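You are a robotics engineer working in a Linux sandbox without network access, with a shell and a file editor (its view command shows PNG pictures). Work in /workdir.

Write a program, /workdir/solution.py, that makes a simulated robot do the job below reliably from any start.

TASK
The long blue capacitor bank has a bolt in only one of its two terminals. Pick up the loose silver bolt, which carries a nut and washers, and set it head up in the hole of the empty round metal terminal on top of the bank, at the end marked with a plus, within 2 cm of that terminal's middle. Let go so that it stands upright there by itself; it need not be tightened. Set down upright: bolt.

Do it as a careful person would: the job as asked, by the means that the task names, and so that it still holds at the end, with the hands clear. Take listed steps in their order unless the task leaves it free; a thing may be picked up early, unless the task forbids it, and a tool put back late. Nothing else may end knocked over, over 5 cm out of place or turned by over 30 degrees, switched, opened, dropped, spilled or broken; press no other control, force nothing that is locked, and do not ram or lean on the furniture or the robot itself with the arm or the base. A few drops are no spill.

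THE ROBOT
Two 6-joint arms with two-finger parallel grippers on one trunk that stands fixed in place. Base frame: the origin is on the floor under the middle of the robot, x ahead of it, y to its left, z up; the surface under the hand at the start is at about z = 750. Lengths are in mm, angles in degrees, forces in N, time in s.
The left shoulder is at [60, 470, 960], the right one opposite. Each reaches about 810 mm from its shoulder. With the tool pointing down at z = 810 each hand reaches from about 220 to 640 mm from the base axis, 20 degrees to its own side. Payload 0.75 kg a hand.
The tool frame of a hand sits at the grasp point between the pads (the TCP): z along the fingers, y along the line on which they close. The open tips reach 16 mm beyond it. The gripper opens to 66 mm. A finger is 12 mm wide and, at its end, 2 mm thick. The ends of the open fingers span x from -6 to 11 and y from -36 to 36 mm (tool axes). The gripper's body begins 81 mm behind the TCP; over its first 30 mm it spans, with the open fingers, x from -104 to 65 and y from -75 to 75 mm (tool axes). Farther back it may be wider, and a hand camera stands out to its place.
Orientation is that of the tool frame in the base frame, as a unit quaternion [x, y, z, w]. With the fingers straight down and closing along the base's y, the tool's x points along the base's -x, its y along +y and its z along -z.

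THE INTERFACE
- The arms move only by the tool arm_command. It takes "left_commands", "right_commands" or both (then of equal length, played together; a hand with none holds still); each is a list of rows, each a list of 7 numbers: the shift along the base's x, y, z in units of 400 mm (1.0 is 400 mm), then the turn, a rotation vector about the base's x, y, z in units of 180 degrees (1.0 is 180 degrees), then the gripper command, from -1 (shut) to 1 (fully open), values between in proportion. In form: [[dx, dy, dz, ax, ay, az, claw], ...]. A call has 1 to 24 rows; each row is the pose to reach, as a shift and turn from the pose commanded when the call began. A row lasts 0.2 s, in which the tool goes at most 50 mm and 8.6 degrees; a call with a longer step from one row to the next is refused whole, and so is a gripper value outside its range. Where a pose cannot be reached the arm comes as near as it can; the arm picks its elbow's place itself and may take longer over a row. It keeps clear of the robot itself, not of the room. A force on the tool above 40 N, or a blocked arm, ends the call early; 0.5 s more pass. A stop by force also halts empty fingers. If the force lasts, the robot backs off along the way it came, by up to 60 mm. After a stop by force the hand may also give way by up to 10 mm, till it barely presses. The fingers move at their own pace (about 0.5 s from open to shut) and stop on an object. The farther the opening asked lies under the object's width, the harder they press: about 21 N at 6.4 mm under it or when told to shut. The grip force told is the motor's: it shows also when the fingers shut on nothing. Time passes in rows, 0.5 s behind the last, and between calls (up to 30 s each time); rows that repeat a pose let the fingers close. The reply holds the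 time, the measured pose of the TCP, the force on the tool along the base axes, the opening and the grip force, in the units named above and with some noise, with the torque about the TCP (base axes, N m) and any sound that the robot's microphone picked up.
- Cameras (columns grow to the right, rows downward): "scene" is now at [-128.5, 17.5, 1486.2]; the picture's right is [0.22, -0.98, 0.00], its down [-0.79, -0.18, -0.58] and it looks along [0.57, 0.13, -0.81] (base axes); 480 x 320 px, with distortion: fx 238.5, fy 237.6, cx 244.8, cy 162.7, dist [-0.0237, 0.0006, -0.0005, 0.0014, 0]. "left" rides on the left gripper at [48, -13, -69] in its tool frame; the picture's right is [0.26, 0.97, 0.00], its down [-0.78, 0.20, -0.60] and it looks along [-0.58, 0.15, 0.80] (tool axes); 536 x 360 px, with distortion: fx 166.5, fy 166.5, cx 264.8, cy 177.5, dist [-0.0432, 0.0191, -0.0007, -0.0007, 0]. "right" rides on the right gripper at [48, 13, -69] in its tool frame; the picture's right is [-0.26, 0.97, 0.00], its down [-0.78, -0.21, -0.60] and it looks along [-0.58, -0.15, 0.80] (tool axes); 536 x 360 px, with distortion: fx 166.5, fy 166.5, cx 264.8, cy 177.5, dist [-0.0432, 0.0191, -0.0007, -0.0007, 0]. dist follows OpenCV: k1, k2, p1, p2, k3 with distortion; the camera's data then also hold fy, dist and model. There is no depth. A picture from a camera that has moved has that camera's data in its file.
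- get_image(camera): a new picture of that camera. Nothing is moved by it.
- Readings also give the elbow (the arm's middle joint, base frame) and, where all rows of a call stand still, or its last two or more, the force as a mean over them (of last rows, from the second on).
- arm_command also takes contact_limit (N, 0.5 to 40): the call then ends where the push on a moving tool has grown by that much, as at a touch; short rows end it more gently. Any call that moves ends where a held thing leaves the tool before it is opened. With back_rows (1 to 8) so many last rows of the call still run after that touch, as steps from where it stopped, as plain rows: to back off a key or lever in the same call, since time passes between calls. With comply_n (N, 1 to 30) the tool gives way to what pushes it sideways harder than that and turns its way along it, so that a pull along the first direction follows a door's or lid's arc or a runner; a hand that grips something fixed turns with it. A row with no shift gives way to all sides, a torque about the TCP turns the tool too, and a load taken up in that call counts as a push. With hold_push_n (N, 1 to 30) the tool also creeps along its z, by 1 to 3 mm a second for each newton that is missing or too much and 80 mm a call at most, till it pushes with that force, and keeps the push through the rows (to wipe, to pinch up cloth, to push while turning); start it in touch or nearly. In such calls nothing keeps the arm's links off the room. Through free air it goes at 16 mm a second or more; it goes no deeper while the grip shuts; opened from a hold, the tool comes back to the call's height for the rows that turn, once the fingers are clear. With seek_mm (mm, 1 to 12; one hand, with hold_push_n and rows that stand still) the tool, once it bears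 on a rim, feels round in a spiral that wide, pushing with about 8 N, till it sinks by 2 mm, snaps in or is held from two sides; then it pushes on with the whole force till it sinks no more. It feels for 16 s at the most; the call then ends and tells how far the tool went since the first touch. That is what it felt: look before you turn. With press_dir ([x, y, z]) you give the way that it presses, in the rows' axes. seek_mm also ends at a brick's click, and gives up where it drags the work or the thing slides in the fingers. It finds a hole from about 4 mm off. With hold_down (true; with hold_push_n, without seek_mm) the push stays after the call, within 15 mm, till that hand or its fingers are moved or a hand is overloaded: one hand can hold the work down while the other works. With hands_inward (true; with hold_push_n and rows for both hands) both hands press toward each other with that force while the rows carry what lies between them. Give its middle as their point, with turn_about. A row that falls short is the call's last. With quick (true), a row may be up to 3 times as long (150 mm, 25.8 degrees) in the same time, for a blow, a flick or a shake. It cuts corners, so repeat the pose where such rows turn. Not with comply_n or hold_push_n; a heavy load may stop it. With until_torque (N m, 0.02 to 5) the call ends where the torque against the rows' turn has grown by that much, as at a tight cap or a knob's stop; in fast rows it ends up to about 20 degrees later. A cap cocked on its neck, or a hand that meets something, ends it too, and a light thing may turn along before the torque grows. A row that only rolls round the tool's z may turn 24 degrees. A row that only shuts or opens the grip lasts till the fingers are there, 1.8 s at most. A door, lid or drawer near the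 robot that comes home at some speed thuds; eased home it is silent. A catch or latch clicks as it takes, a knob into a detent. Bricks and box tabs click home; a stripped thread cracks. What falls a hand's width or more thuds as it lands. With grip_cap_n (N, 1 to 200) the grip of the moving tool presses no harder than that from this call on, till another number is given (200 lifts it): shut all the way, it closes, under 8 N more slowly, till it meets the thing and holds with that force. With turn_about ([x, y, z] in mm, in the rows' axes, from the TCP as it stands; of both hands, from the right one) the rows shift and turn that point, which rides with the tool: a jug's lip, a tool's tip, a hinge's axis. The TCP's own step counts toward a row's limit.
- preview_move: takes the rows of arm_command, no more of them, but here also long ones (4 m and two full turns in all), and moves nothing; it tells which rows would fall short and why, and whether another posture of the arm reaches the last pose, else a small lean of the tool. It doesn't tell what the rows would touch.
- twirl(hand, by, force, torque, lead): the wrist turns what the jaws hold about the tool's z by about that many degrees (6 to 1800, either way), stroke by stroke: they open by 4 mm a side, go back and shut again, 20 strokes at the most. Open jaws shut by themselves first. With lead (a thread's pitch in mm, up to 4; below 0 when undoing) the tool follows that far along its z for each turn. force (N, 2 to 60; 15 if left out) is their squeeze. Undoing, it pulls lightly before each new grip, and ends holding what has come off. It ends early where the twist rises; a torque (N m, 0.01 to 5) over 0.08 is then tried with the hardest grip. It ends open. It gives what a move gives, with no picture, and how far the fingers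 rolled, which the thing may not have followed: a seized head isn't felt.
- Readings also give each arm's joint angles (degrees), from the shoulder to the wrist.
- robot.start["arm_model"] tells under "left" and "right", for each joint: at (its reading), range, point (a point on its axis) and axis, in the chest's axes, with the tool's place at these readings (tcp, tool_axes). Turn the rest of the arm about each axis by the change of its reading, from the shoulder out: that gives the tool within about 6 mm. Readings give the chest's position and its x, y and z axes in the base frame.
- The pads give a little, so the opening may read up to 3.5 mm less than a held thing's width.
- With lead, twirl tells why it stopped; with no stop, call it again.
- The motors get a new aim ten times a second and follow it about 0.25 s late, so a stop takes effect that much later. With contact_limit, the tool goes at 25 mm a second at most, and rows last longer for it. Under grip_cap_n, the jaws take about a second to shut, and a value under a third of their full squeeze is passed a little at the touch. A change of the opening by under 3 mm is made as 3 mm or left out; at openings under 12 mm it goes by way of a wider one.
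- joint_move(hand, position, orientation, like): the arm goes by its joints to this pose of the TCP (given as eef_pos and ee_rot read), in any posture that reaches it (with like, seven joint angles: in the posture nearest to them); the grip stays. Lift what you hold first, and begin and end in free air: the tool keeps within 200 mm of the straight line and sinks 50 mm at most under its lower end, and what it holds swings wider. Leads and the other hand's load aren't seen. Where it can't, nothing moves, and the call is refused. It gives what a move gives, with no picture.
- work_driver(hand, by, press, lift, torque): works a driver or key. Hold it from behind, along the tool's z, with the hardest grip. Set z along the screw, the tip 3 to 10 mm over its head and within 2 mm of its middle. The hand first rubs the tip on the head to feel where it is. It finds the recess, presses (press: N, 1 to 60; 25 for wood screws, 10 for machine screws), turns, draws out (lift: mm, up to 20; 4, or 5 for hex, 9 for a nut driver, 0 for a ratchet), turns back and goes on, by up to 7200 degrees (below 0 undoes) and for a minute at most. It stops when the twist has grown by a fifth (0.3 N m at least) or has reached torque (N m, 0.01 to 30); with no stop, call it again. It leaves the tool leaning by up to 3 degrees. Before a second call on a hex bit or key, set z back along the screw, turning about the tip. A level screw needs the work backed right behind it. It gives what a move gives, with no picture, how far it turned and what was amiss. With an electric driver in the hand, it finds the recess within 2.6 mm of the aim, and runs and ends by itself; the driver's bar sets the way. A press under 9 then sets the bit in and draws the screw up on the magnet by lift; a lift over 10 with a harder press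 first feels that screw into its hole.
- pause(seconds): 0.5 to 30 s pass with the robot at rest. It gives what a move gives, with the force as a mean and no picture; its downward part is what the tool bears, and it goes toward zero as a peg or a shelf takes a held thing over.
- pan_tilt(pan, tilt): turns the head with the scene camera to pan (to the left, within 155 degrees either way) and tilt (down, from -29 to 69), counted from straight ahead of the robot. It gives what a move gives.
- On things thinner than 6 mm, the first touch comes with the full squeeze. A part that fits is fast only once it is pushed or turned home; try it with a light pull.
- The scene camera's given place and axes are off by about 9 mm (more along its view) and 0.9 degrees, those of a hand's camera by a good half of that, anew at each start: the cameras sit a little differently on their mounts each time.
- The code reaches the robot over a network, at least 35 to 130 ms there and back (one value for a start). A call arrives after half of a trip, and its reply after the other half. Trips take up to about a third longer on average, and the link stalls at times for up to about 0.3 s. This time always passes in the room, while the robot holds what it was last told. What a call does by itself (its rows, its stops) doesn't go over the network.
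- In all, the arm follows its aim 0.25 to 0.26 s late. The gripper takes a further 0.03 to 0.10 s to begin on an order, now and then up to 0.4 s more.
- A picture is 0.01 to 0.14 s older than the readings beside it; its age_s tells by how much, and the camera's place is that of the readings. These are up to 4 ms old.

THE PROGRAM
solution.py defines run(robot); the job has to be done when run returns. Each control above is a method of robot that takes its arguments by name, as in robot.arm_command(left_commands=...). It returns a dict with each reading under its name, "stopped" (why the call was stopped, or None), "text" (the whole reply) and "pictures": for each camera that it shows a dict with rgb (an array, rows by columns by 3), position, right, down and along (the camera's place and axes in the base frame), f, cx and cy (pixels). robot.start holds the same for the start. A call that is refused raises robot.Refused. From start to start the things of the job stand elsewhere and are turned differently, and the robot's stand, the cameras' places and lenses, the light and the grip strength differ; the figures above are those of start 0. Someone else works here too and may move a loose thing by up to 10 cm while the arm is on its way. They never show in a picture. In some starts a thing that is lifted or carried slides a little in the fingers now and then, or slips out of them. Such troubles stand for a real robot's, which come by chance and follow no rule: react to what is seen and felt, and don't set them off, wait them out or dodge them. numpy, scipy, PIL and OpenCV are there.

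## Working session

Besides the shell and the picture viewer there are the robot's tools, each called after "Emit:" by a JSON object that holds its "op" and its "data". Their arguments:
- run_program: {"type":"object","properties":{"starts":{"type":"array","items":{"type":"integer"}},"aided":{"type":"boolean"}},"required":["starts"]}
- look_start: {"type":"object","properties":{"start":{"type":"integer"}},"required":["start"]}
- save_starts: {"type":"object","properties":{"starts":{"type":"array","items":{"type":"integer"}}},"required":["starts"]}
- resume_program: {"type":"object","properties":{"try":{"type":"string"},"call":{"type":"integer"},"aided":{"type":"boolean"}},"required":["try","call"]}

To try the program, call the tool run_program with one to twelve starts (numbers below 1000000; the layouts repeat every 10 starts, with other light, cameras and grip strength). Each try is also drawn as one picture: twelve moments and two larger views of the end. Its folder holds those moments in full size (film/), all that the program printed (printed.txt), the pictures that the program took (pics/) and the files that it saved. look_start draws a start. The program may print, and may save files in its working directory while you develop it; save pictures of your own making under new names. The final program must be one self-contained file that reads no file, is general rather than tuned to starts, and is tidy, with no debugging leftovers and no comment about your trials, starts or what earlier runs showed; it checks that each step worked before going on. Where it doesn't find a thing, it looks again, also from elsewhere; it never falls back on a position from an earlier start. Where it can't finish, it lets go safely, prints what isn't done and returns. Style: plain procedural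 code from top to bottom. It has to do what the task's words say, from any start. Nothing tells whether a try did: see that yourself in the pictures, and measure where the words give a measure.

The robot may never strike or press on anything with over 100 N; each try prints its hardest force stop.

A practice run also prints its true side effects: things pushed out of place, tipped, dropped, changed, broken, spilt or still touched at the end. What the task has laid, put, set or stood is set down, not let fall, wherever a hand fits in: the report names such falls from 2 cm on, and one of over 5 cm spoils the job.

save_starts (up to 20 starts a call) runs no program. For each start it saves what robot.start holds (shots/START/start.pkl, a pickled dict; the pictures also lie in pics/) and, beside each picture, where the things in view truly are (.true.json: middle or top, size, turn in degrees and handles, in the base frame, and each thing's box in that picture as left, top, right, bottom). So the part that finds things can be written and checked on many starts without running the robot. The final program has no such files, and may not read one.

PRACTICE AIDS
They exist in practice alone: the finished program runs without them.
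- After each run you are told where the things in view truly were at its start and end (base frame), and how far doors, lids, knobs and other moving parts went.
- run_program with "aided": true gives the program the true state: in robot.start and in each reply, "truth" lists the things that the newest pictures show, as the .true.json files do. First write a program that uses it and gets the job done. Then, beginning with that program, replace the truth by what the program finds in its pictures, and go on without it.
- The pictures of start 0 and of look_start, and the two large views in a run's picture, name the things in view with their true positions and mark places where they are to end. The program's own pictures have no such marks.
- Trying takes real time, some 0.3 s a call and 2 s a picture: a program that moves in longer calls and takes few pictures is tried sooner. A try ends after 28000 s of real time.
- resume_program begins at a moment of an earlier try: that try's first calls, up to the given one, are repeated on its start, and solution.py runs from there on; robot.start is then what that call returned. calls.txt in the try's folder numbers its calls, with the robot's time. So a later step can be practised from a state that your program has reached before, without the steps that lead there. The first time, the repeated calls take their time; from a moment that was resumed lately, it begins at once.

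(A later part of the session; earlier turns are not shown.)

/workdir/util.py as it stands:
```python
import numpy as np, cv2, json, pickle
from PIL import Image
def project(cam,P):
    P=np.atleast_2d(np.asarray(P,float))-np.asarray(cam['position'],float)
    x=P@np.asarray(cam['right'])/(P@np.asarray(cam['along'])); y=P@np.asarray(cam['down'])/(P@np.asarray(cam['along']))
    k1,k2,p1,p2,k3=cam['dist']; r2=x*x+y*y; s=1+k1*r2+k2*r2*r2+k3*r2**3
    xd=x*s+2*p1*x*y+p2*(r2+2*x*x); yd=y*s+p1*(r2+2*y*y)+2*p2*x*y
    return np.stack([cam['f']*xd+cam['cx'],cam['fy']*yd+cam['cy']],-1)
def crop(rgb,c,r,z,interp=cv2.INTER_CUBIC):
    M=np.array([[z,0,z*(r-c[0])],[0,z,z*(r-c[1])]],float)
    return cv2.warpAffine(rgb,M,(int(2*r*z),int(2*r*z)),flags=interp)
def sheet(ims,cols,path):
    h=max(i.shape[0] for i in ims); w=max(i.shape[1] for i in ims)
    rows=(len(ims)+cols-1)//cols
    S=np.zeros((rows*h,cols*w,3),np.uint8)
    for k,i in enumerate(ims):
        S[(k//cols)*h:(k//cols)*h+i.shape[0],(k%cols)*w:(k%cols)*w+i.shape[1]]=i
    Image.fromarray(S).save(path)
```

View /workdir/z.png

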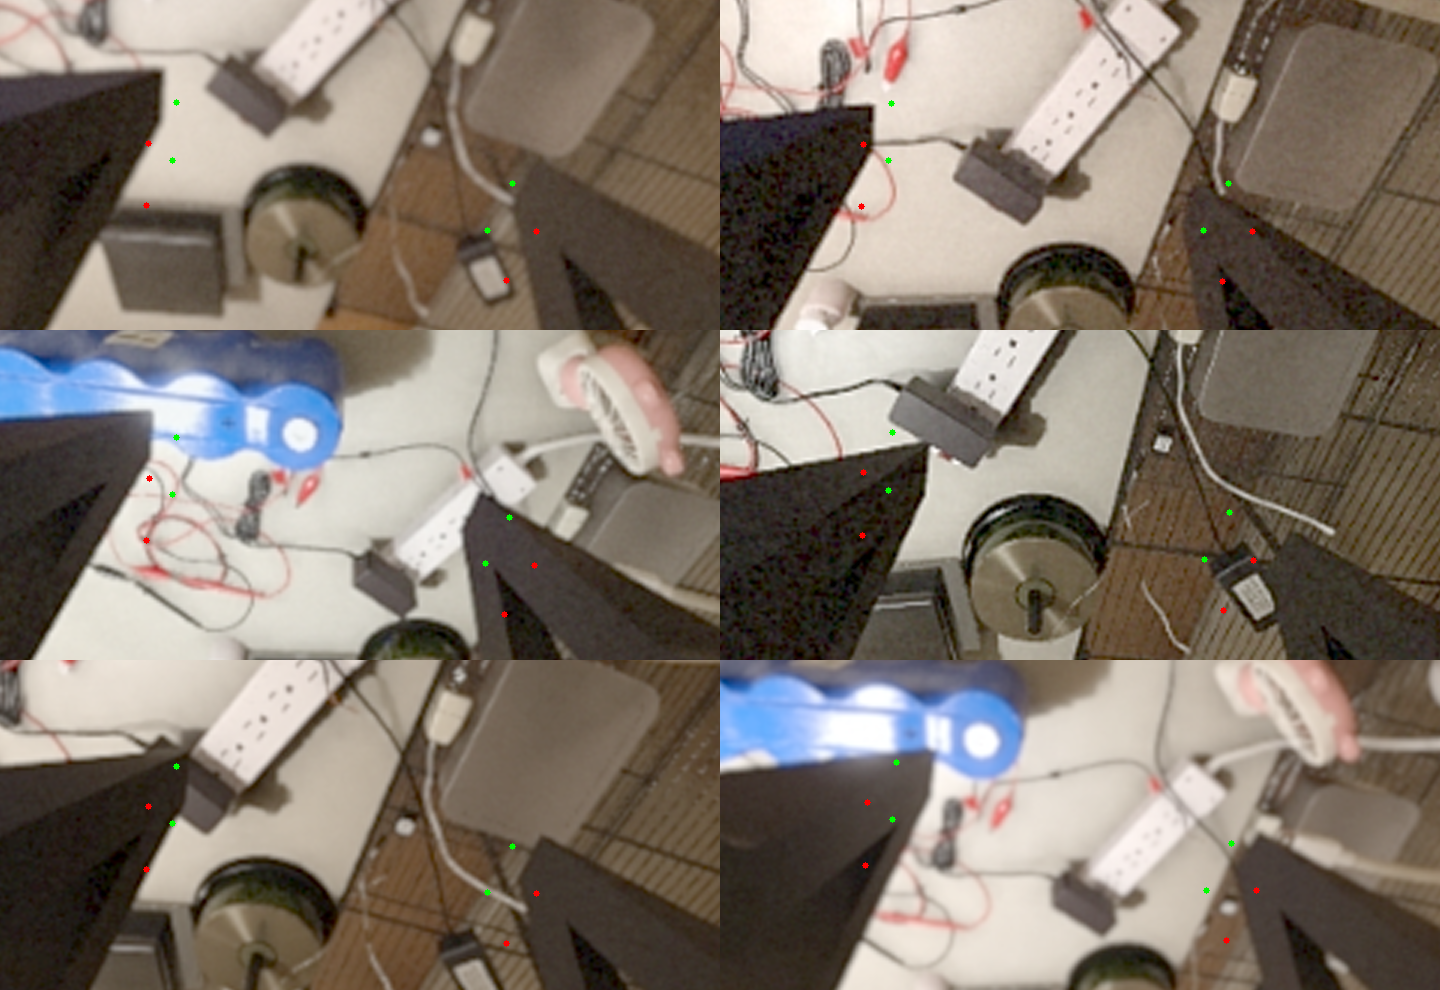

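```bash
cd /workdir; cat >> util.py <<'E'
def ray(cam,uv):
    K=np.array([[cam['f'],0,cam['cx']],[0,cam['fy'],cam['cy']],[0,0,1]])
    n=cv2.undistortPointsIter(np.asarray(uv,float).reshape(-1,1,2),K,np.asarray(cam['dist'],float),None,None,(3,30,1e-6)).reshape(-1,2)
    d=n[:,:1]*cam['right']+n[:,1:]*cam['down']+cam['along']
    return d/np.linalg.norm(d,axis=1,keepdims=True)
def onplane(cam,uv,z):
    d=ray(cam,uv); return cam['position']+d*((z-cam['position'][2])/d[:,2:])
def gam(rgb,g=0.5): return (255*(rgb/255.)**g).astype(np.uint8)
E
cat > z.py <<'E'
from util import *
np.set_printoptions(precision=1,suppress=True,linewidth=200)
log=pickle.load(open('runs/003_start0/log.pkl','rb'))
g=lambda k:log[k][1]['pictures'][log[k][0]]
for z in (750,780,810,840,870):
    print(z,onplane(g(6),[(240,213),(400,241)],z)[:,0],onplane(g(7),[(323,10),(321,100)],z)[:,0],'table',onplane(g(7),[(290,10),(300,130)],750)[:,0])
s=pickle.load(open(f'shots/8/start.pkl','rb'))
sheet([cv2.resize(gam(g(7)['rgb'],0.4),None,fx=2,fy=2,interpolation=cv2.INTER_CUBIC)],1,'z.png')
E
python3 z.py
```

```text
750 [185.2 200.2] [168.6 171.9] table [206.4 210.6]
780 [172.5 186.8] [177.3 180.2] table [206.4 210.6]
810 [159.7 173.4] [185.9 188.5] table [206.4 210.6]
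840 [146.9 160. ] [194.6 196.8] table [206.4 210.6]
870 [134.1 146.6] [203.2 205.1] table [206.4 210.6]
```

View /workdir/z.png

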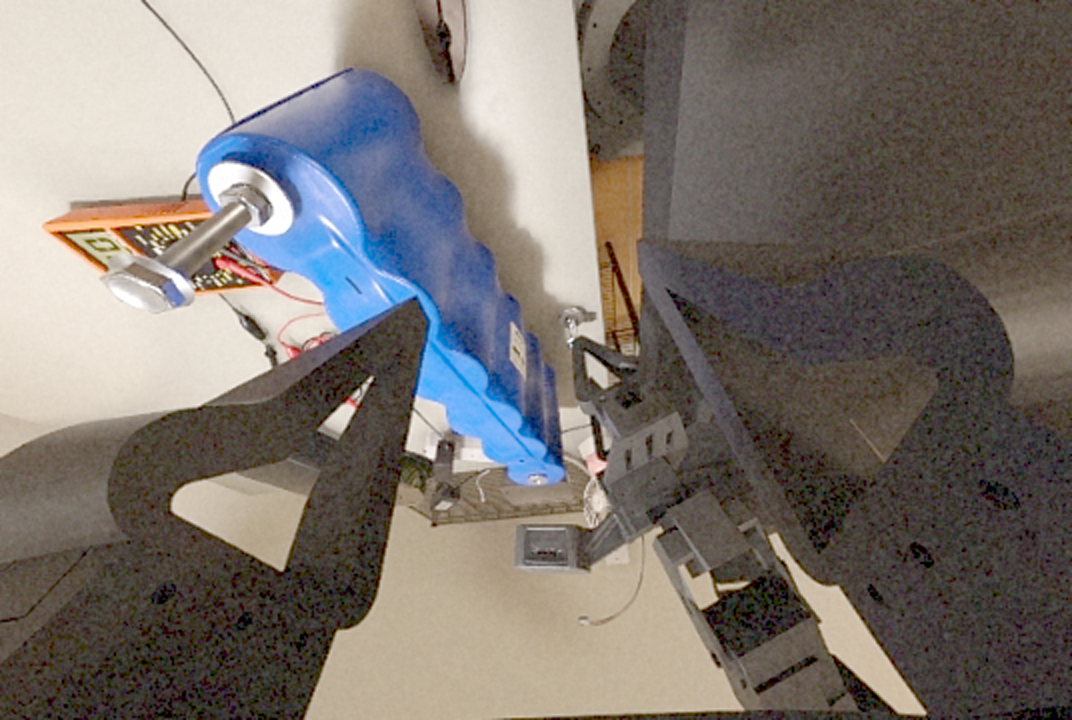

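```bash
cd /workdir; cat > solution.py <<'E'
import numpy as np, pickle, time
from scipy.spatial.transform import Rotation as R
DOWN=R.from_quat([0,1,0,0])
def att(az,tilt): return R.from_euler('z',az,degrees=True)*R.from_euler('y',-tilt,degrees=True)*DOWN
def run(robot):
    S={'r':robot.start}
    log=[]
    def go(hand,pos,rot,grip=1,step=40,**kw):
        r=S['r']; p=np.array(r[hand+'_eef_pos']); q=R.from_quat(r[hand+'_ee_rot'])
        d=np.array(pos,float)-p; w=(rot*q.inv()).as_rotvec(degrees=True)
        n=int(max(np.ceil(np.linalg.norm(d)/step),np.ceil(np.linalg.norm(w)/8),1))
        rows=[[*(d*k/n/400),*(w*k/n/180),grip] for k in range(1,n+1)]
        r=robot.arm_command(**{hand+'_commands':rows},**kw); S['r']=r
        print(hand,'->',np.round(pos),'err',np.round(np.array(r[hand+'_eef_pos'])-pos,1),np.round((rot*R.from_quat(r[hand+'_ee_rot']).inv()).as_rotvec(degrees=True),1),r['stopped'],r[hand+'_joint angles'])
        return r
    def grip(g):
        S['r']=robot.arm_command(left_commands=[[0,0,0,0,0,0,g]]*3)
    T={}
    def note(r):
        for t in r['truth']: T[t['name']]=t
    def snap(tag,cam='left'):
        r=robot.get_image(camera=cam); note(r); log.append((tag,r['pictures'][cam],{k:v for k,v in S['r'].items() if k not in('pictures',)},dict(T))); return r
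    note(robot.start)
    bank=np.array(T['supercapacitor bank']['centre']); term=bank+[-25,161,72]
    if S['r']['right_eef_pos'][1]>-300: go('right',[330,-400,1060],DOWN)
    snap('scene','scene')
    a=att(-10,30)
    go('left',[bank[0]-120,bank[1],1000],a); snap('far')
    b=np.array(T['plus terminal bolt']['centre'])
    go('left',[b[0]-10,b[1],930],a); snap('b930')
    go('left',[b[0]-10,b[1],880],a); snap('b880')
    go('left',[b[0]-5,b[1],850],a); snap('b850')
    go('left',[b[0]-5,b[1],830],a); snap('b830')
    go('left',[b[0]-10,b[1],1010],a)
    a=att(10,30)
    go('left',term+[0,0,130],a); snap('t130')
    go('left',term+[0,0,80],a); snap('t80')
    go('left',term+[0,0,50],a); snap('t50')
    go('left',term+[0,0,150],a)
    go('left',[430,100,1080],att(-20,55)); snap('f66')
    grip(0.2); snap('f40')
    grip(-0.45); snap('f18')
    grip(-1); snap('f0')
    pickle.dump(log,open('log.pkl','wb'))
E
```

```text
(no output)
```

Emit:
{"op": "run_program", "data": {"starts": [0,1,2,3,4,5,6,7,8,9], "aided": true}}

```text
start 0: the program ran to its end; ended at 20 s after 27 calls; force stops 0; side effects: none; picture: runs/004_start0/film.png
truly, at the start (base frame, mm): plus terminal bolt middle [248.0, 105.0, 776.0], turned -128.0 degrees; supercapacitor bank middle [335.0, 49.0, 821.0], turned -82.0 degrees; load resistor middle [380.0, -430.0, 757.0], turned -78.0 degrees; test lamp middle [500.0, -450.0, 771.0], turned -98.0 degrees; glass fuse middle [470.0, -535.0, 753.0], turned -65.0 degrees; spanner middle [270.0, -500.0, 754.0], turned -82.0 degrees; ceramic fuse middle [510.0, -547.0, 753.0], turned -105.0 degrees; fan rotor middle [246.0, 428.0, 858.0], turned to -0.0 degrees (shut 0.0, open 360.0); marker pen middle [370.0, -640.0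, 759.0], turned 7.0 degrees; nine-volt battery middle [620.0, -415.0, 774.0], turned -80.0 degrees; hand fan middle [246.0, 428.0, 831.0], turned 51.0 degrees; round battery middle [600.0, -540.0, 757.0], turned -82.0 degrees; black alligator clip lever middle [352.0, -260.0, 756.0], turned to -0.0 degrees (shut 0.0, open 38.0); nine-volt battery middle [632.0, -465.0, 774.0], turned -105.0 degrees; black alligator clip middle [359.0, -257.0, 756.0], turned 138.0 degrees; minus terminal bolt middle [359.0, -117.0, 919.0], turned -82.0 degrees
truly, at the end (base frame, mm): plus terminal bolt middle [248.0, 105.0, 776.0], turned -128.0 degrees; supercapacitor bank middle [335.0, 49.0, 821.0], turned -82.0 degrees; minus terminal bolt middle [359.0, -117.0, 919.0], turned -82.0 degrees; load resistor middle [380.0, -430.0, 757.0], turned -78.0 degrees; test lamp middle [500.0, -450.0, 771.0], turned -98.0 degrees; minus terminal washer middle [359.0, -117.0, 894.0], slid to -0.0 (shut 0.0, open 43.0); glass fuse middle [470.0, -535.0, 753.0], turned -65.0 degrees; spanner middle [270.0, -500.0, 754.0], turned -82.0 degrees; ceramic fuse middle [510.0, -547.0, 753.0], turned -105.0 degrees; marker pen middle [370.0, -640.0, 759.0], turned 7.0 degrees; red meter lead middle [468.0, 43.0, 764.0]; red clip lead middle [451.0, 140.0, 758.0]; adapter minus wire middle [430.0, 66.0, 752.0]; black meter lead middle [466.0, 22.0, 762.0]; tied hank of adapter cord middle [464.0, 175.0, 758.0], turned -90.0 degrees; red banana plug middle [504.0, -49.0, 783.0], turned -97.0 degrees
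truly, parts that move: fan rotor turns from 0 (shut) to 360 (open) degrees: -0 at the start, -0 to -0 on the way, -0 at the end; black alligator clip lever turns from 0 (shut) to 38 (open) degrees: -0 at the start, -0 to -0 on the way, -0 at the end; minus terminal washer slides from 0 (shut) to 43 (open) mm: -0 at the start, -0 to -0 on the way, -0 at the end; plus terminal washer slides from 0 (shut) to 27 (open) mm: -0.2 at the start, -0.2 to -0.2 on the way, -0.2 at the end; plus terminal nut turns from 0 (shut) to 7862 (open) degrees: 90 at the start, 90 to 90 on the way, 90 at the end; plus spring washer slides from 0 (shut) to 28 (open) mm: 0.3 at the start, 0.3 to 0.3 on the way, 0.3 at the end; minus terminal nut turns from 0 (shut) to 12470 (open) degrees: 90 at the start, 90 to 90 on the way, 90 at the end; minus spring washer slides from 0 (shut) to 44 (open) mm: 0.3 at the start, 0.3 to 0.3 on the way, 0.3 at the end
left -> [ 215.   49. 1000.] err [-0.6  6.3 -1.4] [-0.7  0.1  0.1] None [82.0, 10.3, 0.0, 93.7, -30.6, 69.5, 81.0]
left -> [238. 105. 930.] err [-2.  -5.4 -7.7] [-1.  -0.1  0.1] None [77.6, 9.0, 0.0, 111.3, -35.0, 54.0, 86.9]
left -> [238. 105. 880.] err [-0.2 -0.6 14.3] [1.6 0.2 0. ] None [77.1, 10.1, 0.0, 116.4, -39.2, 46.5, 93.3]
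left -> [243. 105. 850.] err [-1.   0.2 -0.5] [ 0.7  0.3 -0.1] None [76.5, 16.2, 0.0, 118.1, -44.2, 41.3, 99.7]
left -> [243. 105. 830.] err [ 0.7  0.4 -1.6] [-0.2 -0.1 -0.1] None [76.2, 19.4, 0.0, 118.2, -46.2, 39.3, 102.0]
left -> [ 238.  105. 1010.] err [  1.5   2.6 -16.3] [-2.4 -0.6 -0.3] None [76.8, 3.1, 0.0, 104.0, -30.2, 66.0, 77.2]
left -> [ 310.  210. 1023.] err [ 0.2 -7.7  6.9] [0.8 0.9 0.9] None [62.1, -6.6, 0.0, 108.7, -30.8, 69.2, 80.4]
left -> [310. 210. 973.] err [-1.6  4.1 11.1] [ 1.1  0.3 -0.5] None [61.1, -5.8, 0.0, 116.9, -32.3, 61.7, 85.6]
left -> [310. 210. 943.] err [ 0.8  0.6 -0.4] [ 0.   0.1 -0.3] None [61.2, -1.1, 0.0, 120.2, -35.1, 56.0, 90.2]
left -> [ 310.  210. 1043.] err [  0.    0.3 -14.9] [-1.9 -0.9  0.1] None [61.4, -5.9, 0.0, 108.0, -30.1, 72.1, 78.7]
left -> [ 430  100 1080] err [-2.7  3.4  5.3] [ 1.  -1.1  0.6] None [54.8, 4.0, 0.0, 96.2, -44.4, 39.5, 59.7]

start 1: the program ran to its end; ended at 23 s after 28 calls; force stops 0; side effects: none; picture: runs/004_start1/film.png
truly, at the start (base frame, mm): plus terminal bolt middle [302.0, -20.0, 776.0], turned -111.0 degrees; supercapacitor bank middle [385.0, 49.0, 821.0], turned -82.0 degrees; minus terminal bolt middle [409.0, -117.0, 919.0], turned -82.0 degrees; minus terminal nut middle [409.0, -117.0, 900.0], turned to 90.0 degrees (shut 0.0, open 12470.0); minus terminal washer middle [409.0, -117.0, 894.0], slid to -0.0 (shut 0.0, open 43.0); fan rotor middle [296.0, 428.0, 858.0], turned to -0.0 degrees (shut 0.0, open 360.0); plus terminal washer middle [302.0, -20.0, 758.0], slid to -0.2 (shut 0.0, open 27.0); hand fan middle [296.0, 428.0, 831.0], turned 51.0 degrees; pliers handle middle [317.0, -197.0, 756.0], turned to 5.0 degrees (shut 0.0, open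 34.0); pliers middle [338.0, -199.0, 756.0], turned 81.0 degrees; red tape marker middle [405.0, 369.0, 776.0], turned -91.0 degrees; adapter plus wire middle [419.0, 392.0, 779.0]; red-flagged bare wire end middle [441.0, 422.0, 779.0], turned -90.0 degrees; power adapter middle [536.0, 322.0, 791.0], turned -115.0 degrees; adapter plus wire middle [402.0, 322.0, 759.0]; power strip middle [477.0, 374.0, 766.0], turned -115.0 degrees
truly, at the end (base frame, mm): supercapacitor bank middle [385.0, 49.0, 821.0], turned -82.0 degrees; minus terminal bolt middle [409.0, -117.0, 919.0], turned -82.0 degrees; minus terminal nut middle [409.0, -117.0, 900.0], turned to 90.0 degrees (shut 0.0, open 12470.0); minus spring washer middle [409.0, -117.0, 896.0], slid to 0.3 (shut 0.0, open 44.0); minus terminal washer middle [409.0, -117.0, 894.0], slid to -0.0 (shut 0.0, open 43.0); load resistor middle [430.0, -430.0, 757.0], turned -78.0 degrees; spanner middle [320.0, -500.0, 754.0], turned -82.0 degrees; black alligator clip lever middle [402.0, -260.0, 756.0], turned to -0.0 degrees (shut 0.0, open 38.0); black alligator clip middle [409.0, -257.0, 756.0], turned 138.0 degrees; red clip lead middle [501.0, 140.0, 758.0]; tied hank of adapter cord middle [514.0, 175.0, 758.0], turned -90.0 degrees; pliers middle [338.0, -199.0, 756.0], turned 81.0 degrees; pliers handle middle [317.0, -197.0, 756.0], turned to 5.0 degrees (shut 0.0, open 34.0); plus terminal washer middle [302.0, -20.0, 758.0], slid to -0.2 (shut 0.0, open 27.0); red probe lead middle [571.0, 157.0, 755.0]; test lamp middle [550.0, -450.0, 771.0], turned -98.0 degrees
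truly, parts that move: minus terminal nut turns from 0 (shut) to 12470 (open) degrees: 90 at the start, 90 to 90 on the way, 90 at the end; minus terminal washer slides from 0 (shut) to 43 (open) mm: -0 at the start, -0 to -0 on the way, -0 at the end; fan rotor turns from 0 (shut) to 360 (open) degrees: -0 at the start, -0 to -0 on the way, -0 at the end; plus terminal washer slides from 0 (shut) to 27 (open) mm: -0.2 at the start, -0.2 to -0.2 on the way, -0.2 at the end; pliers handle turns from 0 (shut) to 34 (open) degrees: 5 at the start, 5 to 5 on the way, 5 at the end; black alligator clip lever turns from 0 (shut) to 38 (open) degrees: -0 at the start, -0 to -0 on the way, -0 at the end; plus terminal nut turns from 0 (shut) to 7862 (open) degrees: 90 at the start, 90 to 90 on the way, 90 at the end; plus spring washer slides from 0 (shut) to 28 (open) mm: 0.3 at the start, 0.3 to 0.3 on the way, 0.3 at the end
right -> [ 330 -400 1060] err [3.  3.1 4.3] [-0.6 -0.7 -0.1] None [14.5, -14.1, 0.0, 104.4, 0.7, 90.3, 14.3]
left -> [ 265.   49. 1000.] err [-0.7  6.8 -2.3] [-0.6 -0.2 -0.2] None [75.1, 12.1, 0.0, 91.3, -29.6, 66.7, 74.6]
left -> [292. -20. 930.] err [-4.6 -0.8  0.7] [-0.1  0.6  0.4] None [74.9, 30.3, 0.0, 76.4, -31.1, 63.0, 76.3]
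left -> [292. -20. 880.] err [ 0.5 -5.5  5.6] [ 0.6  0.1 -0.2] None [74.3, 34.3, 0.0, 78.5, -32.3, 57.1, 79.9]
left -> [297. -20. 850.] err [-0.2 -1.1  1.9] [ 0.3 -0.1 -0.1] None [73.6, 36.8, 0.0, 80.9, -33.7, 52.9, 82.2]
left -> [297. -20. 830.] err [ 0.8 -0.7 -0.6] [0.3 0.1 0.1] None [73.6, 38.9, 0.0, 81.9, -35.6, 50.2, 84.6]
left -> [ 292.  -20. 1010.] err [  3.9   2.3 -29.7] [-2.9 -0.4 -0.1] None [73.9, 29.9, 0.0, 67.1, -28.4, 73.8, 69.0]
left -> [ 360.  210. 1023.] err [ 0.2 -6.  16. ] [1.  0.7 0.4] None [54.5, -2.1, 0.0, 101.9, -29.1, 67.8, 72.6]
left -> [360. 210. 973.] err [-2.8  3.3 14.3] [1.7 0.9 0. ] None [53.9, -1.6, 0.0, 111.6, -31.5, 58.2, 78.4]
left -> [360. 210. 943.] err [ 1.   2.2 -0.3] [-0.1 -0.1 -0.4] None [53.7, 3.4, 0.0, 114.4, -33.9, 53.4, 82.5]
left -> [ 360.  210. 1043.] err [  1.    0.1 -19.1] [-2.1 -1.2  0.1] None [53.9, -0.4, 0.0, 102.4, -28.9, 68.9, 71.5]
left -> [ 430  100 1080] err [-5.4  1.4 11.3] [ 1.6 -1.   0.4] None [55.3, 3.7, 0.0, 95.6, -44.4, 40.2, 60.0]

start 2: the program ran to its end; ended at 21 s after 28 calls; force stops 0; side effects: none; picture: runs/004_start2/film.png
truly, at the start (base frame, mm): plus terminal bolt middle [302.0, 42.0, 776.0], turned -154.0 degrees; supercapacitor bank middle [385.0, 49.0, 821.0], turned -82.0 degrees; minus terminal bolt middle [409.0, -117.0, 919.0], turned -82.0 degrees; minus terminal nut middle [409.0, -117.0, 900.0], turned to 90.0 degrees (shut 0.0, open 12470.0); minus terminal washer middle [409.0, -117.0, 894.0], slid to -0.0 (shut 0.0, open 43.0); hand fan middle [296.0, 428.0, 831.0], turned 51.0 degrees; fan button middle [310.0, 416.0, 792.0], slid to -0.0 (shut 0.0, open 2.0); plus terminal nut middle [302.0, 42.0, 765.0], turned to 90.0 degrees (shut 0.0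, open 7862.0); plus terminal washer middle [302.0, 42.0, 758.0], slid to -0.2 (shut 0.0, open 27.0); red tape marker middle [405.0, 368.0, 776.0], turned -91.0 degrees; adapter plus wire middle [419.0, 392.0, 779.0]; adapter plus wire middle [402.0, 322.0, 759.0]; fan stand middle [297.0, 427.0, 763.0], turned 51.0 degrees; power strip middle [477.0, 374.0, 766.0], turned -115.0 degrees; power adapter middle [536.0, 322.0, 791.0], turned -115.0 degrees; pliers handle middle [317.0, -197.0, 756.0], turned to 5.0 degrees (shut 0.0, open 34.0)
truly, at the end (base frame, mm): plus terminal bolt middle [302.0, 42.0, 776.0], turned -154.0 degrees; supercapacitor bank middle [385.0, 49.0, 821.0], turned -82.0 degrees; minus terminal bolt middle [409.0, -117.0, 919.0], turned -82.0 degrees; minus terminal nut middle [409.0, -117.0, 900.0], turned to 90.0 degrees (shut 0.0, open 12470.0); minus spring washer middle [409.0, -117.0, 896.0], slid to 0.3 (shut 0.0, open 44.0); minus terminal washer middle [409.0, -117.0, 894.0], slid to -0.0 (shut 0.0, open 43.0); load resistor middle [430.0, -430.0, 757.0], turned -78.0 degrees; spanner middle [320.0, -500.0, 754.0], turned -82.0 degrees; red clip lead middle [501.0, 140.0, 758.0]; red meter lead middle [518.0, 43.0, 764.0]; tied hank of adapter cord middle [514.0, 175.0, 758.0], turned -90.0 degrees; black meter lead middle [516.0, 22.0, 762.0]; black alligator clip lever middle [402.0, -260.0, 756.0], turned to -0.0 degrees (shut 0.0, open 38.0); black alligator clip middle [409.0, -257.0, 756.0], turned 138.0 degrees; plus terminal nut middle [302.0, 42.0, 765.0], turned to 90.0 degrees (shut 0.0, open 7862.0); plus spring washer middle [302.0, 42.0, 761.0], slid to 0.3 (shut 0.0, open 28.0)
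truly, parts that move: minus terminal nut turns from 0 (shut) to 12470 (open) degrees: 90 at the start, 90 to 90 on the way, 90 at the end; minus terminal washer slides from 0 (shut) to 43 (open) mm: -0 at the start, -0 to -0 on the way, -0 at the end; fan button slides from 0 (shut) to 2 (open) mm: -0 at the start, -0 to -0 on the way, -0 at the end; plus terminal nut turns from 0 (shut) to 7862 (open) degrees: 90 at the start, 90 to 90 on the way, 90 at the end; plus terminal washer slides from 0 (shut) to 27 (open) mm: -0.2 at the start, -0.2 to -0.2 on the way, -0.2 at the end; pliers handle turns from 0 (shut) to 34 (open) degrees: 5 at the start, 5 to 5 on the way, 5 at the end; black alligator clip lever turns from 0 (shut) to 38 (open) degrees: -0 at the start, -0 to -0 on the way, -0 at the end; plus spring washer slides from 0 (shut) to 28 (open) mm: 0.3 at the start, 0.3 to 0.3 on the way, 0.3 at the end
right -> [ 330 -400 1060] err [3.5 1.7 3.8] [-0.6 -0.7  0. ] None [14.2, -14.1, 0.0, 104.5, 0.7, 90.2, 14.1]
left -> [ 265.   49. 1000.] err [-1.1  5.6 -2.1] [-0.8 -0.2 -0.4] None [75.2, 12.4, 0.0, 90.8, -29.6, 67.2, 74.7]
left -> [292.  42. 930.] err [-1.7 -6.   5.6] [1.1 0.3 0.4] None [72.4, 19.5, 0.0, 93.1, -32.2, 55.7, 77.9]
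left -> [292.  42. 880.] err [ 0.5 -0.3  0.1] [ 0.1  0.1 -0. ] None [72.0, 24.0, 0.0, 97.6, -35.8, 49.1, 83.6]
left -> [297.  42. 850.] err [-0.1 -0.7  0.6] [ 0.1  0.1 -0. ] None [71.4, 27.3, 0.0, 98.5, -38.1, 45.5, 86.7]
left -> [297.  42. 830.] err [ 0.3 -0.4 -1.2] [-0.2 -0.1  0. ] None [71.3, 29.9, 0.0, 99.1, -39.8, 43.2, 89.0]
left -> [ 292.   42. 1010.] err [  3.8   3.6 -23.9] [-2.7 -0.8 -0.2] None [71.4, 17.3, 0.0, 85.7, -28.5, 67.2, 69.9]
left -> [ 360.  210. 1023.] err [-1.8 -6.6 13. ] [1.2 1.1 0.5] None [54.9, -2.4, 0.0, 103.0, -29.5, 66.9, 73.4]
left -> [360. 210. 973.] err [-1.7  2.6 14.1] [1.2 0.7 0. ] None [53.9, -1.1, 0.0, 111.0, -31.5, 58.8, 78.2]
left -> [360. 210. 943.] err [ 0.3  1.3 -1.2] [ 0.2  0.2 -0.3] None [53.8, 3.3, 0.0, 114.7, -34.2, 52.8, 83.0]
left -> [ 360.  210. 1043.] err [  1.2   1.4 -18.8] [-2.2 -1.5 -0. ] None [53.7, -0.5, 0.0, 102.4, -28.8, 69.0, 71.4]
left -> [ 430  100 1080] err [-3.2  1.6  8.8] [ 1.7 -0.6  0.7] None [55.0, 3.9, 0.0, 96.1, -45.0, 39.2, 60.5]

start 3: the program ran to its end; ended at 21 s after 27 calls; force stops 0; side effects: none; picture: runs/004_start3/film.png
truly, at the start (base frame, mm): supercapacitor bank middle [385.0, 99.0, 821.0], turned -82.0 degrees; fan rotor middle [296.0, 478.0, 858.0], turned to -0.0 degrees (shut 0.0, open 360.0); spanner middle [320.0, -450.0, 754.0], turned -82.0 degrees; load resistor middle [430.0, -380.0, 757.0], turned -78.0 degrees; hand fan middle [296.0, 478.0, 831.0], turned 51.0 degrees; marker pen middle [420.0, -590.0, 759.0], turned 7.0 degrees; red tape marker middle [405.0, 419.0, 776.0], turned -91.0 degrees; adapter plus wire middle [419.0, 442.0, 779.0]; test lamp middle [550.0, -400.0, 771.0], turned -98.0 degrees; power adapter middle [536.0,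 372.0, 791.0], turned -115.0 degrees; ceramic fuse middle [560.0, -497.0, 753.0], turned -105.0 degrees; adapter plus wire middle [402.0, 372.0, 759.0]; pen middle [400.0, -660.0, 755.0], turned -6.0 degrees; power strip middle [477.0, 424.0, 766.0], turned -115.0 degrees; taped splice middle [424.0, 323.0, 755.0], turned -90.0 degrees; fan stand middle [296.0, 478.0, 763.0], turned 51.0 degrees
truly, at the end (base frame, mm): supercapacitor bank middle [385.0, 99.0, 821.0], turned -82.0 degrees; minus terminal bolt middle [409.0, -67.0, 919.0], turned -82.0 degrees; spanner middle [320.0, -450.0, 754.0], turned -82.0 degrees; load resistor middle [430.0, -380.0, 757.0], turned -78.0 degrees; marker pen middle [420.0, -590.0, 759.0], turned 7.0 degrees; glass fuse middle [520.0, -485.0, 753.0], turned -65.0 degrees; test lamp middle [550.0, -400.0, 771.0], turned -98.0 degrees; ceramic fuse middle [560.0, -497.0, 753.0], turned -105.0 degrees; red banana plug middle [554.0, 1.0, 783.0], turned -97.0 degrees; red clip lead middle [501.0, 190.0, 758.0]; pen middle [400.0, -660.0, 755.0], turned -6.0 degrees; black banana plug middle [551.0, -18.0, 783.0], turned -97.0 degrees; tied hank of adapter cord middle [514.0, 225.0, 758.0], turned -90.0 degrees; multimeter range dial middle [594.0, -13.0, 784.0], turned to 54.0 degrees (shut 0.0, open 180.0); red probe lead middle [571.0, 207.0, 755.0]; tied coil of test leads middle [594.0, 163.0, 755.0], turned -90.0 degrees
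truly, parts that move: fan rotor turns from 0 (shut) to 360 (open) degrees: -0 at the start, -0 to -0 on the way, -0 at the end; plus terminal washer slides from 0 (shut) to 27 (open) mm: -0.2 at the start, -0.2 to -0.2 on the way, -0.2 at the end; plus terminal nut turns from 0 (shut) to 7862 (open) degrees: 90 at the start, 90 to 90 on the way, 90 at the end; plus spring washer slides from 0 (shut) to 28 (open) mm: 0.3 at the start, 0.3 to 0.3 on the way, 0.3 at the end; pliers handle turns from 0 (shut) to 34 (open) degrees: 5 at the start, 5 to 5 on the way, 5 at the end; black alligator clip lever turns from 0 (shut) to 38 (open) degrees: -0 at the start, -0 to -0 on the way, -0 at the end; multimeter range dial turns from 0 (shut) to 180 (open) degrees: 54 at the start, 54 to 54 on the way, 54 at the end; minus terminal washer slides from 0 (shut) to 43 (open) mm: -0 at the start, -0 to -0 on the way, -0 at the end
left -> [ 265.   99. 1000.] err [-1.8  5.3 -0.1] [-0.9  0.1 -0.1] None [73.4, 3.6, 0.0, 102.4, -30.2, 63.8, 74.3]
left -> [294.  30. 930.] err [-3.1  0.5  0.4] [-0.3  0.3  0.5] None [72.6, 21.3, 0.0, 91.1, -32.1, 57.0, 77.4]
left -> [294.  30. 880.] err [ 2.9 -5.2  4.4] [ 1.1  0.2 -0.3] None [72.0, 26.0, 0.0, 93.2, -34.8, 50.3, 82.7]
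left -> [299.  30. 850.] err [-0.8  0.5  0.5] [0.3 0.  0.1] None [71.6, 28.8, 0.0, 95.8, -37.2, 46.2, 85.7]
left -> [299.  30. 830.] err [ 0.9  0.2 -0.6] [-0.1  0.3 -0.1] None [71.6, 31.5, 0.0, 96.0, -39.3, 44.4, 88.2]
left -> [ 294.   30. 1010.] err [  0.5   0.  -24.1] [-2.5 -0.7 -0.1] None [72.2, 19.9, 0.0, 81.9, -28.6, 68.3, 70.0]
left -> [ 360.  260. 1023.] err [ 0.3 -5.7 15.8] [1.2 0.5 0.2] None [48.8, -9.5, 0.0, 109.9, -27.8, 64.5, 67.7]
left -> [360. 260. 973.] err [-1.5  2.9 10.7] [1.3 0.8 0. ] None [48.1, -8.1, 0.0, 119.5, -31.1, 54.4, 73.7]
left -> [360. 260. 943.] err [ 2.3  1.4 -0.7] [ 0.   0.2 -0.3] None [48.1, -3.1, 0.0, 122.7, -34.5, 48.9, 78.8]
left -> [ 360.  260. 1043.] err [ -0.7   1.8 -17. ] [-1.9 -1.4  0.1] None [48.3, -8.3, 0.0, 110.7, -27.9, 65.7, 66.7]
left -> [ 430  100 1080] err [0.8 2.7 7.9] [ 1.3 -0.8  0.2] None [54.6, 4.4, 0.0, 95.4, -44.6, 39.6, 59.9]

start 4: the program ran to its end; ended at 23 s after 28 calls; force stops 0; side effects: none; picture: runs/004_start4/film.png
truly, at the start (base frame, mm): plus terminal bolt middle [237.0, -12.0, 776.0], turned -114.0 degrees; supercapacitor bank middle [335.0, 49.0, 821.0], turned -82.0 degrees; minus terminal bolt middle [359.0, -117.0, 919.0], turned -82.0 degrees; minus terminal nut middle [359.0, -117.0, 900.0], turned to 90.0 degrees (shut 0.0, open 12470.0); minus terminal washer middle [359.0, -117.0, 894.0], slid to -0.0 (shut 0.0, open 43.0); plus terminal nut middle [237.0, -12.0, 765.0], turned to 90.0 degrees (shut 0.0, open 7862.0); plus terminal washer middle [237.0, -12.0, 758.0], slid to -0.2 (shut 0.0, open 27.0); fan rotor middle [246.0, 428.0, 858.0], turned to -0.0 degrees (shut 0.0, open 360.0); adapter minus wire middle [430.0, 66.0, 752.0]; black meter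 lead middle [466.0, 22.0, 762.0]; red meter lead middle [468.0, 43.0, 764.0]; pliers handle middle [267.0, -197.0, 756.0], turned to 5.0 degrees (shut 0.0, open 34.0); red banana plug middle [504.0, -49.0, 783.0], turned -97.0 degrees; black banana plug middle [501.0, -68.0, 783.0], turned -97.0 degrees; pliers middle [288.0, -199.0, 756.0], turned 81.0 degrees; hand fan middle [246.0, 428.0, 831.0], turned 51.0 degrees
truly, at the end (base frame, mm): plus terminal bolt middle [237.0, -12.0, 776.0], turned -114.0 degrees; supercapacitor bank middle [335.0, 49.0, 821.0], turned -82.0 degrees; minus terminal bolt middle [359.0, -117.0, 919.0], turned -82.0 degrees; minus terminal nut middle [359.0, -117.0, 900.0], turned to 90.0 degrees (shut 0.0, open 12470.0); minus spring washer middle [359.0, -117.0, 896.0], slid to 0.3 (shut 0.0, open 44.0); minus terminal washer middle [359.0, -117.0, 894.0], slid to -0.0 (shut 0.0, open 43.0); load resistor middle [380.0, -430.0, 757.0], turned -78.0 degrees; red meter lead middle [468.0, 43.0, 764.0]; spanner middle [270.0, -500.0, 754.0], turned -82.0 degrees; red clip lead middle [451.0, 140.0, 758.0]; adapter plus wire middle [414.0, 140.0, 754.0]; adapter minus wire middle [430.0, 66.0, 752.0]; black meter lead middle [466.0, 22.0, 762.0]; black alligator clip lever middle [352.0, -260.0, 756.0], turned to -0.0 degrees (shut 0.0, open 38.0); tied hank of adapter cord middle [464.0, 175.0, 758.0], turned -90.0 degrees; black alligator clip middle [359.0, -257.0, 756.0], turned 138.0 degrees
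truly, parts that move: minus terminal nut turns from 0 (shut) to 12470 (open) degrees: 90 at the start, 90 to 90 on the way, 90 at the end; minus terminal washer slides from 0 (shut) to 43 (open) mm: -0 at the start, -0 to -0 on the way, -0 at the end; plus terminal nut turns from 0 (shut) to 7862 (open) degrees: 90 at the start, 90 to 90 on the way, 90 at the end; plus terminal washer slides from 0 (shut) to 27 (open) mm: -0.2 at the start, -0.2 to -0.2 on the way, -0.2 at the end; fan rotor turns from 0 (shut) to 360 (open) degrees: -0 at the start, -0 to -0 on the way, -0 at the end; pliers handle turns from 0 (shut) to 34 (open) degrees: 5 at the start, 5 to 5 on the way, 5 at the end; black alligator clip lever turns from 0 (shut) to 38 (open) degrees: -0 at the start, -0 to -0 on the way, -0 at the end; plus spring washer slides from 0 (shut) to 28 (open) mm: 0.3 at the start, 0.3 to 0.3 on the way, 0.3 at the end
right -> [ 330 -400 1060] err [2.4 0.4 5.2] [-0.5 -0.3 -0.1] None [14.1, -14.6, 0.0, 104.7, 0.6, 90.2, 14.0]
left -> [ 215.   49. 1000.] err [-1.   6.  -1.2] [-0.6  0.1  0.2] None [82.1, 10.3, 0.0, 93.8, -30.7, 69.4, 81.1]
left -> [227. -12. 930.] err [-3.2  0.1  0.3] [-0.4  0.2  0.2] None [82.0, 26.3, 0.0, 83.0, -31.9, 64.5, 84.0]
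left -> [227. -12. 880.] err [ 0.9 -4.7  6. ] [ 1.   0.3 -0.2] None [81.6, 30.1, 0.0, 85.8, -34.1, 57.9, 88.9]
left -> [232. -12. 850.] err [-0.6 -0.7 -0.6] [0.2 0.  0.3] None [81.0, 33.1, 0.0, 88.3, -35.9, 53.5, 91.3]
left -> [232. -12. 830.] err [ 0.8  0.9 -0.9] [-0.3 -0.2 -0.1] None [80.8, 35.3, 0.0, 88.7, -36.7, 51.9, 92.9]
left -> [ 227.  -12. 1010.] err [  1.3   1.9 -25.5] [-2.5 -0.5 -0.3] None [81.4, 24.9, 0.0, 74.4, -29.3, 75.2, 77.3]
left -> [ 310.  210. 1023.] err [ 0.2 -6.7 16.7] [0.9 1.1 0.4] None [62.0, -7.1, 0.0, 107.4, -30.5, 70.8, 79.8]
left -> [310. 210. 973.] err [-1.   4.4 11.9] [ 2.   0.5 -0.2] None [60.8, -6.3, 0.0, 117.2, -32.1, 60.9, 85.4]
left -> [310. 210. 943.] err [ 0.1  0.9 -0.7] [-0.2  0.3 -0.3] None [61.5, -1.0, 0.0, 120.2, -35.3, 56.2, 90.6]
left -> [ 310.  210. 1043.] err [  0.5  -1.6 -16. ] [-2.1 -1.1  0.5] None [61.4, -5.5, 0.0, 107.6, -29.8, 72.0, 78.1]
left -> [ 430  100 1080] err [-2.6  2.1  6.7] [ 1.5 -1.2  0.5] None [54.9, 4.1, 0.0, 95.8, -44.2, 39.7, 59.9]

start 5: the program ran to its end; ended at 20 s after 28 calls; force stops 0; side effects: none; picture: runs/004_start5/film.png
truly, at the start (base frame, mm): plus terminal bolt middle [340.0, -26.0, 776.0], turned 77.0 degrees; supercapacitor bank middle [435.0, 49.0, 821.0], turned -82.0 degrees; minus terminal bolt middle [459.0, -117.0, 919.0], turned -82.0 degrees; minus terminal nut middle [459.0, -117.0, 900.0], turned to 90.0 degrees (shut 0.0, open 12470.0); minus terminal washer middle [459.0, -117.0, 894.0], slid to -0.0 (shut 0.0, open 43.0); plus terminal nut middle [340.0, -26.0, 765.0], turned to 90.0 degrees (shut 0.0, open 7862.0); plus terminal washer middle [340.0, -26.0, 758.0], slid to -0.2 (shut 0.0, open 27.0); fan rotor middle [346.0, 428.0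, 858.0], turned to -0.0 degrees (shut 0.0, open 360.0); pliers handle middle [367.0, -197.0, 756.0], turned to 5.0 degrees (shut 0.0, open 34.0); pliers middle [388.0, -199.0, 756.0], turned 81.0 degrees; hand fan middle [346.0, 428.0, 831.0], turned 51.0 degrees; adapter plus wire middle [452.0, 322.0, 759.0]; red tape marker middle [455.0, 369.0, 776.0], turned -91.0 degrees; adapter plus wire middle [514.0, 140.0, 754.0]; adapter minus wire middle [530.0, 66.0, 752.0]; black alligator clip lever middle [452.0, -260.0, 756.0], turned to -0.0 degrees (shut 0.0, open 38.0)
truly, at the end (base frame, mm): plus terminal bolt middle [340.0, -26.0, 776.0], turned 77.0 degrees; supercapacitor bank middle [435.0, 49.0, 821.0], turned -82.0 degrees; minus terminal bolt middle [459.0, -117.0, 919.0], turned -82.0 degrees; minus terminal nut middle [459.0, -117.0, 900.0], turned to 90.0 degrees (shut 0.0, open 12470.0); minus terminal washer middle [459.0, -117.0, 894.0], slid to -0.0 (shut 0.0, open 43.0); spanner middle [370.0, -500.0, 754.0], turned -82.0 degrees; load resistor middle [480.0, -430.0, 757.0], turned -78.0 degrees; adapter plus wire middle [514.0, 140.0, 754.0]; plus terminal nut middle [340.0, -26.0, 765.0], turned to 90.0 degrees (shut 0.0, open 7862.0); red clip lead middle [551.0, 140.0, 758.0]; red meter lead middle [568.0, 43.0, 764.0]; black alligator clip lever middle [452.0, -260.0, 756.0], turned to -0.0 degrees (shut 0.0, open 38.0); plus terminal washer middle [340.0, -26.0, 758.0], slid to -0.2 (shut 0.0, open 27.0); black meter lead middle [566.0, 22.0, 762.0]; black alligator clip middle [459.0, -257.0, 756.0], turned 138.0 degrees; tied hank of adapter cord middle [564.0, 175.0, 758.0], turned -90.0 degrees
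truly, parts that move: minus terminal nut turns from 0 (shut) to 12470 (open) degrees: 90 at the start, 90 to 90 on the way, 90 at the end; minus terminal washer slides from 0 (shut) to 43 (open) mm: -0 at the start, -0 to -0 on the way, -0 at the end; plus terminal nut turns from 0 (shut) to 7862 (open) degrees: 90 at the start, 90 to 90 on the way, 90 at the end; plus terminal washer slides from 0 (shut) to 27 (open) mm: -0.2 at the start, -0.2 to -0.2 on the way, -0.2 at the end; fan rotor turns from 0 (shut) to 360 (open) degrees: -0 at the start, -0 to -0 on the way, -0 at the end; pliers handle turns from 0 (shut) to 34 (open) degrees: 5 at the start, 5 to 5 on the way, 5 at the end; black alligator clip lever turns from 0 (shut) to 38 (open) degrees: -0 at the start, -0 to -0 on the way, -0 at the end; plus spring washer slides from 0 (shut) to 28 (open) mm: 0.3 at the start, 0.3 to 0.3 on the way, 0.3 at the end
right -> [ 330 -400 1060] err [4.  1.3 6.1] [-0.9 -0.5  0.1] None [13.9, -14.2, 0.0, 104.1, 1.0, 90.4, 14.0]
left -> [ 315.   49. 1000.] err [-1.8  2.2  3.9] [0.1 0.1 0.1] None [68.8, 15.0, 0.0, 86.0, -28.1, 65.0, 67.6]
left -> [330. -26. 930.] err [ 0.3  4.5 -4.9] [-0.6 -0.   0.1] None [70.1, 33.8, 0.0, 71.3, -29.3, 62.7, 70.6]
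left -> [330. -26. 880.] err [ 1.7 -4.6  5.3] [ 0.6  0.1 -0.1] None [70.3, 37.6, 0.0, 72.5, -30.9, 57.6, 74.5]
left -> [335. -26. 850.] err [-2.9 -0.7 -0.4] [0.1 0.3 0.4] None [70.1, 39.9, 0.0, 75.7, -33.0, 52.9, 77.4]
left -> [335. -26. 830.] err [0.4 0.2 0. ] [ 0.3 -0.  -0.1] None [69.7, 41.9, 0.0, 76.0, -33.7, 50.9, 78.8]
left -> [ 330.  -26. 1010.] err [  3.6   1.1 -28.3] [-2.8 -1.1 -0.3] None [69.8, 34.5, 0.0, 58.6, -26.4, 75.6, 63.4]
left -> [ 410.  210. 1023.] err [-0.1 -4.8 16.1] [0.6 0.9 0.2] None [48.4, 3.5, 0.0, 95.1, -28.0, 66.1, 66.5]
left -> [410. 210. 973.] err [-3.2  1.7 15.5] [ 1.6  1.  -0.2] None [47.9, 4.2, 0.0, 104.2, -30.1, 56.7, 71.9]
left -> [410. 210. 943.] err [-0.7  0.3 -0.5] [ 0.1 -0.1  0.2] None [47.7, 8.6, 0.0, 107.4, -32.3, 51.4, 75.2]
left -> [ 410.  210. 1043.] err [  1.7   0.8 -21.8] [-1.9 -1.3  0.1] None [47.7, 5.4, 0.0, 95.6, -27.7, 66.7, 65.4]
left -> [ 430  100 1080] err [0.8 2.3 2.4] [ 0.5 -1.3  0. ] None [54.7, 5.0, 0.0, 95.4, -44.5, 40.1, 59.7]

start 6: the program ran to its end; ended at 22 s after 28 calls; force stops 0; side effects: none; picture: runs/004_start6/film.png
truly, at the start (base frame, mm): plus terminal bolt middle [237.0, -31.0, 776.0], turned 100.0 degrees; supercapacitor bank middle [335.0, 49.0, 821.0], turned -82.0 degrees; minus terminal bolt middle [359.0, -117.0, 919.0], turned -82.0 degrees; minus terminal washer middle [359.0, -117.0, 894.0], slid to -0.0 (shut 0.0, open 43.0); plus terminal washer middle [237.0, -31.0, 758.0], slid to -0.2 (shut 0.0, open 27.0); fan rotor middle [246.0, 428.0, 858.0], turned to -0.0 degrees (shut 0.0, open 360.0); adapter minus wire middle [430.0, 66.0, 752.0]; black meter lead middle [466.0, 22.0, 762.0]; red meter lead middle [468.0, 43.0, 764.0]; red banana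 plug middle [504.0, -49.0, 783.0], turned -97.0 degrees; black banana plug middle [501.0, -68.0, 783.0], turned -97.0 degrees; pliers handle middle [267.0, -197.0, 756.0], turned to 5.0 degrees (shut 0.0, open 34.0); pliers middle [288.0, -199.0, 756.0], turned 81.0 degrees; hand fan middle [246.0, 428.0, 831.0], turned 51.0 degrees; adapter plus wire middle [414.0, 140.0, 754.0]; red clip lead middle [451.0, 140.0, 758.0]
truly, at the end (base frame, mm): plus terminal bolt middle [237.0, -31.0, 776.0], turned 100.0 degrees; supercapacitor bank middle [335.0, 49.0, 821.0], turned -82.0 degrees; minus terminal bolt middle [359.0, -117.0, 919.0], turned -82.0 degrees; minus terminal nut middle [359.0, -117.0, 900.0], turned to 90.0 degrees (shut 0.0, open 12470.0); minus spring washer middle [359.0, -117.0, 896.0], slid to 0.3 (shut 0.0, open 44.0); minus terminal washer middle [359.0, -117.0, 894.0], slid to -0.0 (shut 0.0, open 43.0); load resistor middle [380.0, -430.0, 757.0], turned -78.0 degrees; red meter lead middle [468.0, 43.0, 764.0]; spanner middle [270.0, -500.0, 754.0], turned -82.0 degrees; red clip lead middle [451.0, 140.0, 758.0]; adapter plus wire middle [414.0, 140.0, 754.0]; adapter minus wire middle [430.0, 66.0, 752.0]; black alligator clip lever middle [352.0, -260.0, 756.0], turned to -0.0 degrees (shut 0.0, open 38.0); black meter lead middle [466.0, 22.0, 762.0]; black alligator clip middle [359.0, -257.0, 756.0], turned 138.0 degrees; tied hank of adapter cord middle [464.0, 175.0, 758.0], turned -90.0 degrees
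truly, parts that move: minus terminal washer slides from 0 (shut) to 43 (open) mm: -0 at the start, -0 to -0 on the way, -0 at the end; plus terminal washer slides from 0 (shut) to 27 (open) mm: -0.2 at the start, -0.2 to -0.2 on the way, -0.2 at the end; fan rotor turns from 0 (shut) to 360 (open) degrees: -0 at the start, -0 to -0 on the way, -0 at the end; pliers handle turns from 0 (shut) to 34 (open) degrees: 5 at the start, 5 to 5 on the way, 5 at the end; black alligator clip lever turns from 0 (shut) to 38 (open) degrees: -0 at the start, -0 to -0 on the way, -0 at the end; plus terminal nut turns from 0 (shut) to 7862 (open) degrees: 90 at the start, 90 to 90 on the way, 90 at the end; plus spring washer slides from 0 (shut) to 28 (open) mm: 0.3 at the start, 0.3 to 0.3 on the way, 0.3 at the end; minus terminal nut turns from 0 (shut) to 12470 (open) degrees: 90 at the start, 90 to 90 on the way, 90 at the end
right -> [ 330 -400 1060] err [3.3 2.6 4.1] [-0.8 -0.5 -0.2] None [14.2, -14.3, 0.0, 104.6, 0.9, 90.0, 14.0]
left -> [ 215.   49. 1000.] err [-2.   6.5  0.8] [-0.3 -0.1  0.1] None [82.1, 10.0, 0.0, 93.8, -30.5, 69.5, 81.1]
left -> [227. -31. 930.] err [-1.6  0.7 -2. ] [-0.4  0.4  0.2] None [82.2, 30.1, 0.0, 77.2, -31.7, 66.6, 83.2]
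left -> [227. -31. 880.] err [-0.7 -6.   5.5] [ 1.   0.1 -0.2] None [82.1, 33.8, 0.0, 79.3, -33.0, 60.6, 87.5]
left -> [232. -31. 850.] err [-0.2  0.  -1.1] [-0.1  0.1  0.2] None [81.4, 36.4, 0.0, 82.3, -35.0, 56.2, 89.7]
left -> [232. -31. 830.] err [ 1.4  0.5 -1.1] [ 0.1 -0.1  0.1] None [81.1, 38.3, 0.0, 83.2, -35.8, 53.6, 91.4]
left -> [ 227.  -31. 1010.] err [  2.2  -1.9 -26.4] [-2.6 -0.3  0. ] None [81.7, 29.7, 0.0, 66.6, -29.1, 77.8, 75.8]
left -> [ 310.  210. 1023.] err [-1.2 -4.2 18.9] [ 1.   0.7 -0.3] None [61.9, -7.4, 0.0, 107.2, -30.2, 71.6, 79.9]
left -> [310. 210. 973.] err [-2.3  3.  11.6] [ 1.6  0.6 -0.1] None [61.4, -6.1, 0.0, 117.2, -32.6, 61.2, 86.1]
left -> [310. 210. 943.] err [ 1.6 -0.2  0.1] [ 0.1 -0.2  0.4] None [61.0, -1.1, 0.0, 120.0, -34.5, 55.7, 89.0]
left -> [ 310.  210. 1043.] err [  2.6   1.2 -16.6] [-1.9 -0.8 -0.3] None [60.9, -5.5, 0.0, 107.9, -30.0, 71.8, 78.7]
left -> [ 430  100 1080] err [-3.6  2.   8.4] [ 1.2 -0.8  0.2] None [55.2, 4.1, 0.0, 95.7, -44.9, 40.1, 60.4]

start 7: the program ran to its end; ended at 22 s after 28 calls; force stops 0; side effects: none; picture: runs/004_start7/film.png
truly, at the start (base frame, mm): plus terminal bolt middle [236.0, 2.0, 776.0], turned -88.0 degrees; supercapacitor bank middle [335.0, 49.0, 821.0], turned -82.0 degrees; minus terminal bolt middle [359.0, -117.0, 919.0], turned -82.0 degrees; minus terminal nut middle [359.0, -117.0, 900.0], turned to 90.0 degrees (shut 0.0, open 12470.0); minus terminal washer middle [359.0, -117.0, 894.0], slid to -0.0 (shut 0.0, open 43.0); plus terminal washer middle [236.0, 2.0, 758.0], slid to -0.2 (shut 0.0, open 27.0); fan rotor middle [246.0, 428.0, 858.0], turned to -0.0 degrees (shut 0.0, open 360.0); pliers handle middle [267.0, -197.0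, 756.0], turned to 5.0 degrees (shut 0.0, open 34.0); pliers middle [288.0, -199.0, 756.0], turned 81.0 degrees; black banana plug middle [501.0, -68.0, 783.0], turned -97.0 degrees; hand fan middle [246.0, 428.0, 831.0], turned 51.0 degrees; red banana plug middle [504.0, -49.0, 783.0], turned -97.0 degrees; black meter lead middle [466.0, 22.0, 762.0]; adapter minus wire middle [430.0, 66.0, 752.0]; red meter lead middle [468.0, 43.0, 764.0]; power adapter middle [486.0, 322.0, 791.0], turned -115.0 degrees
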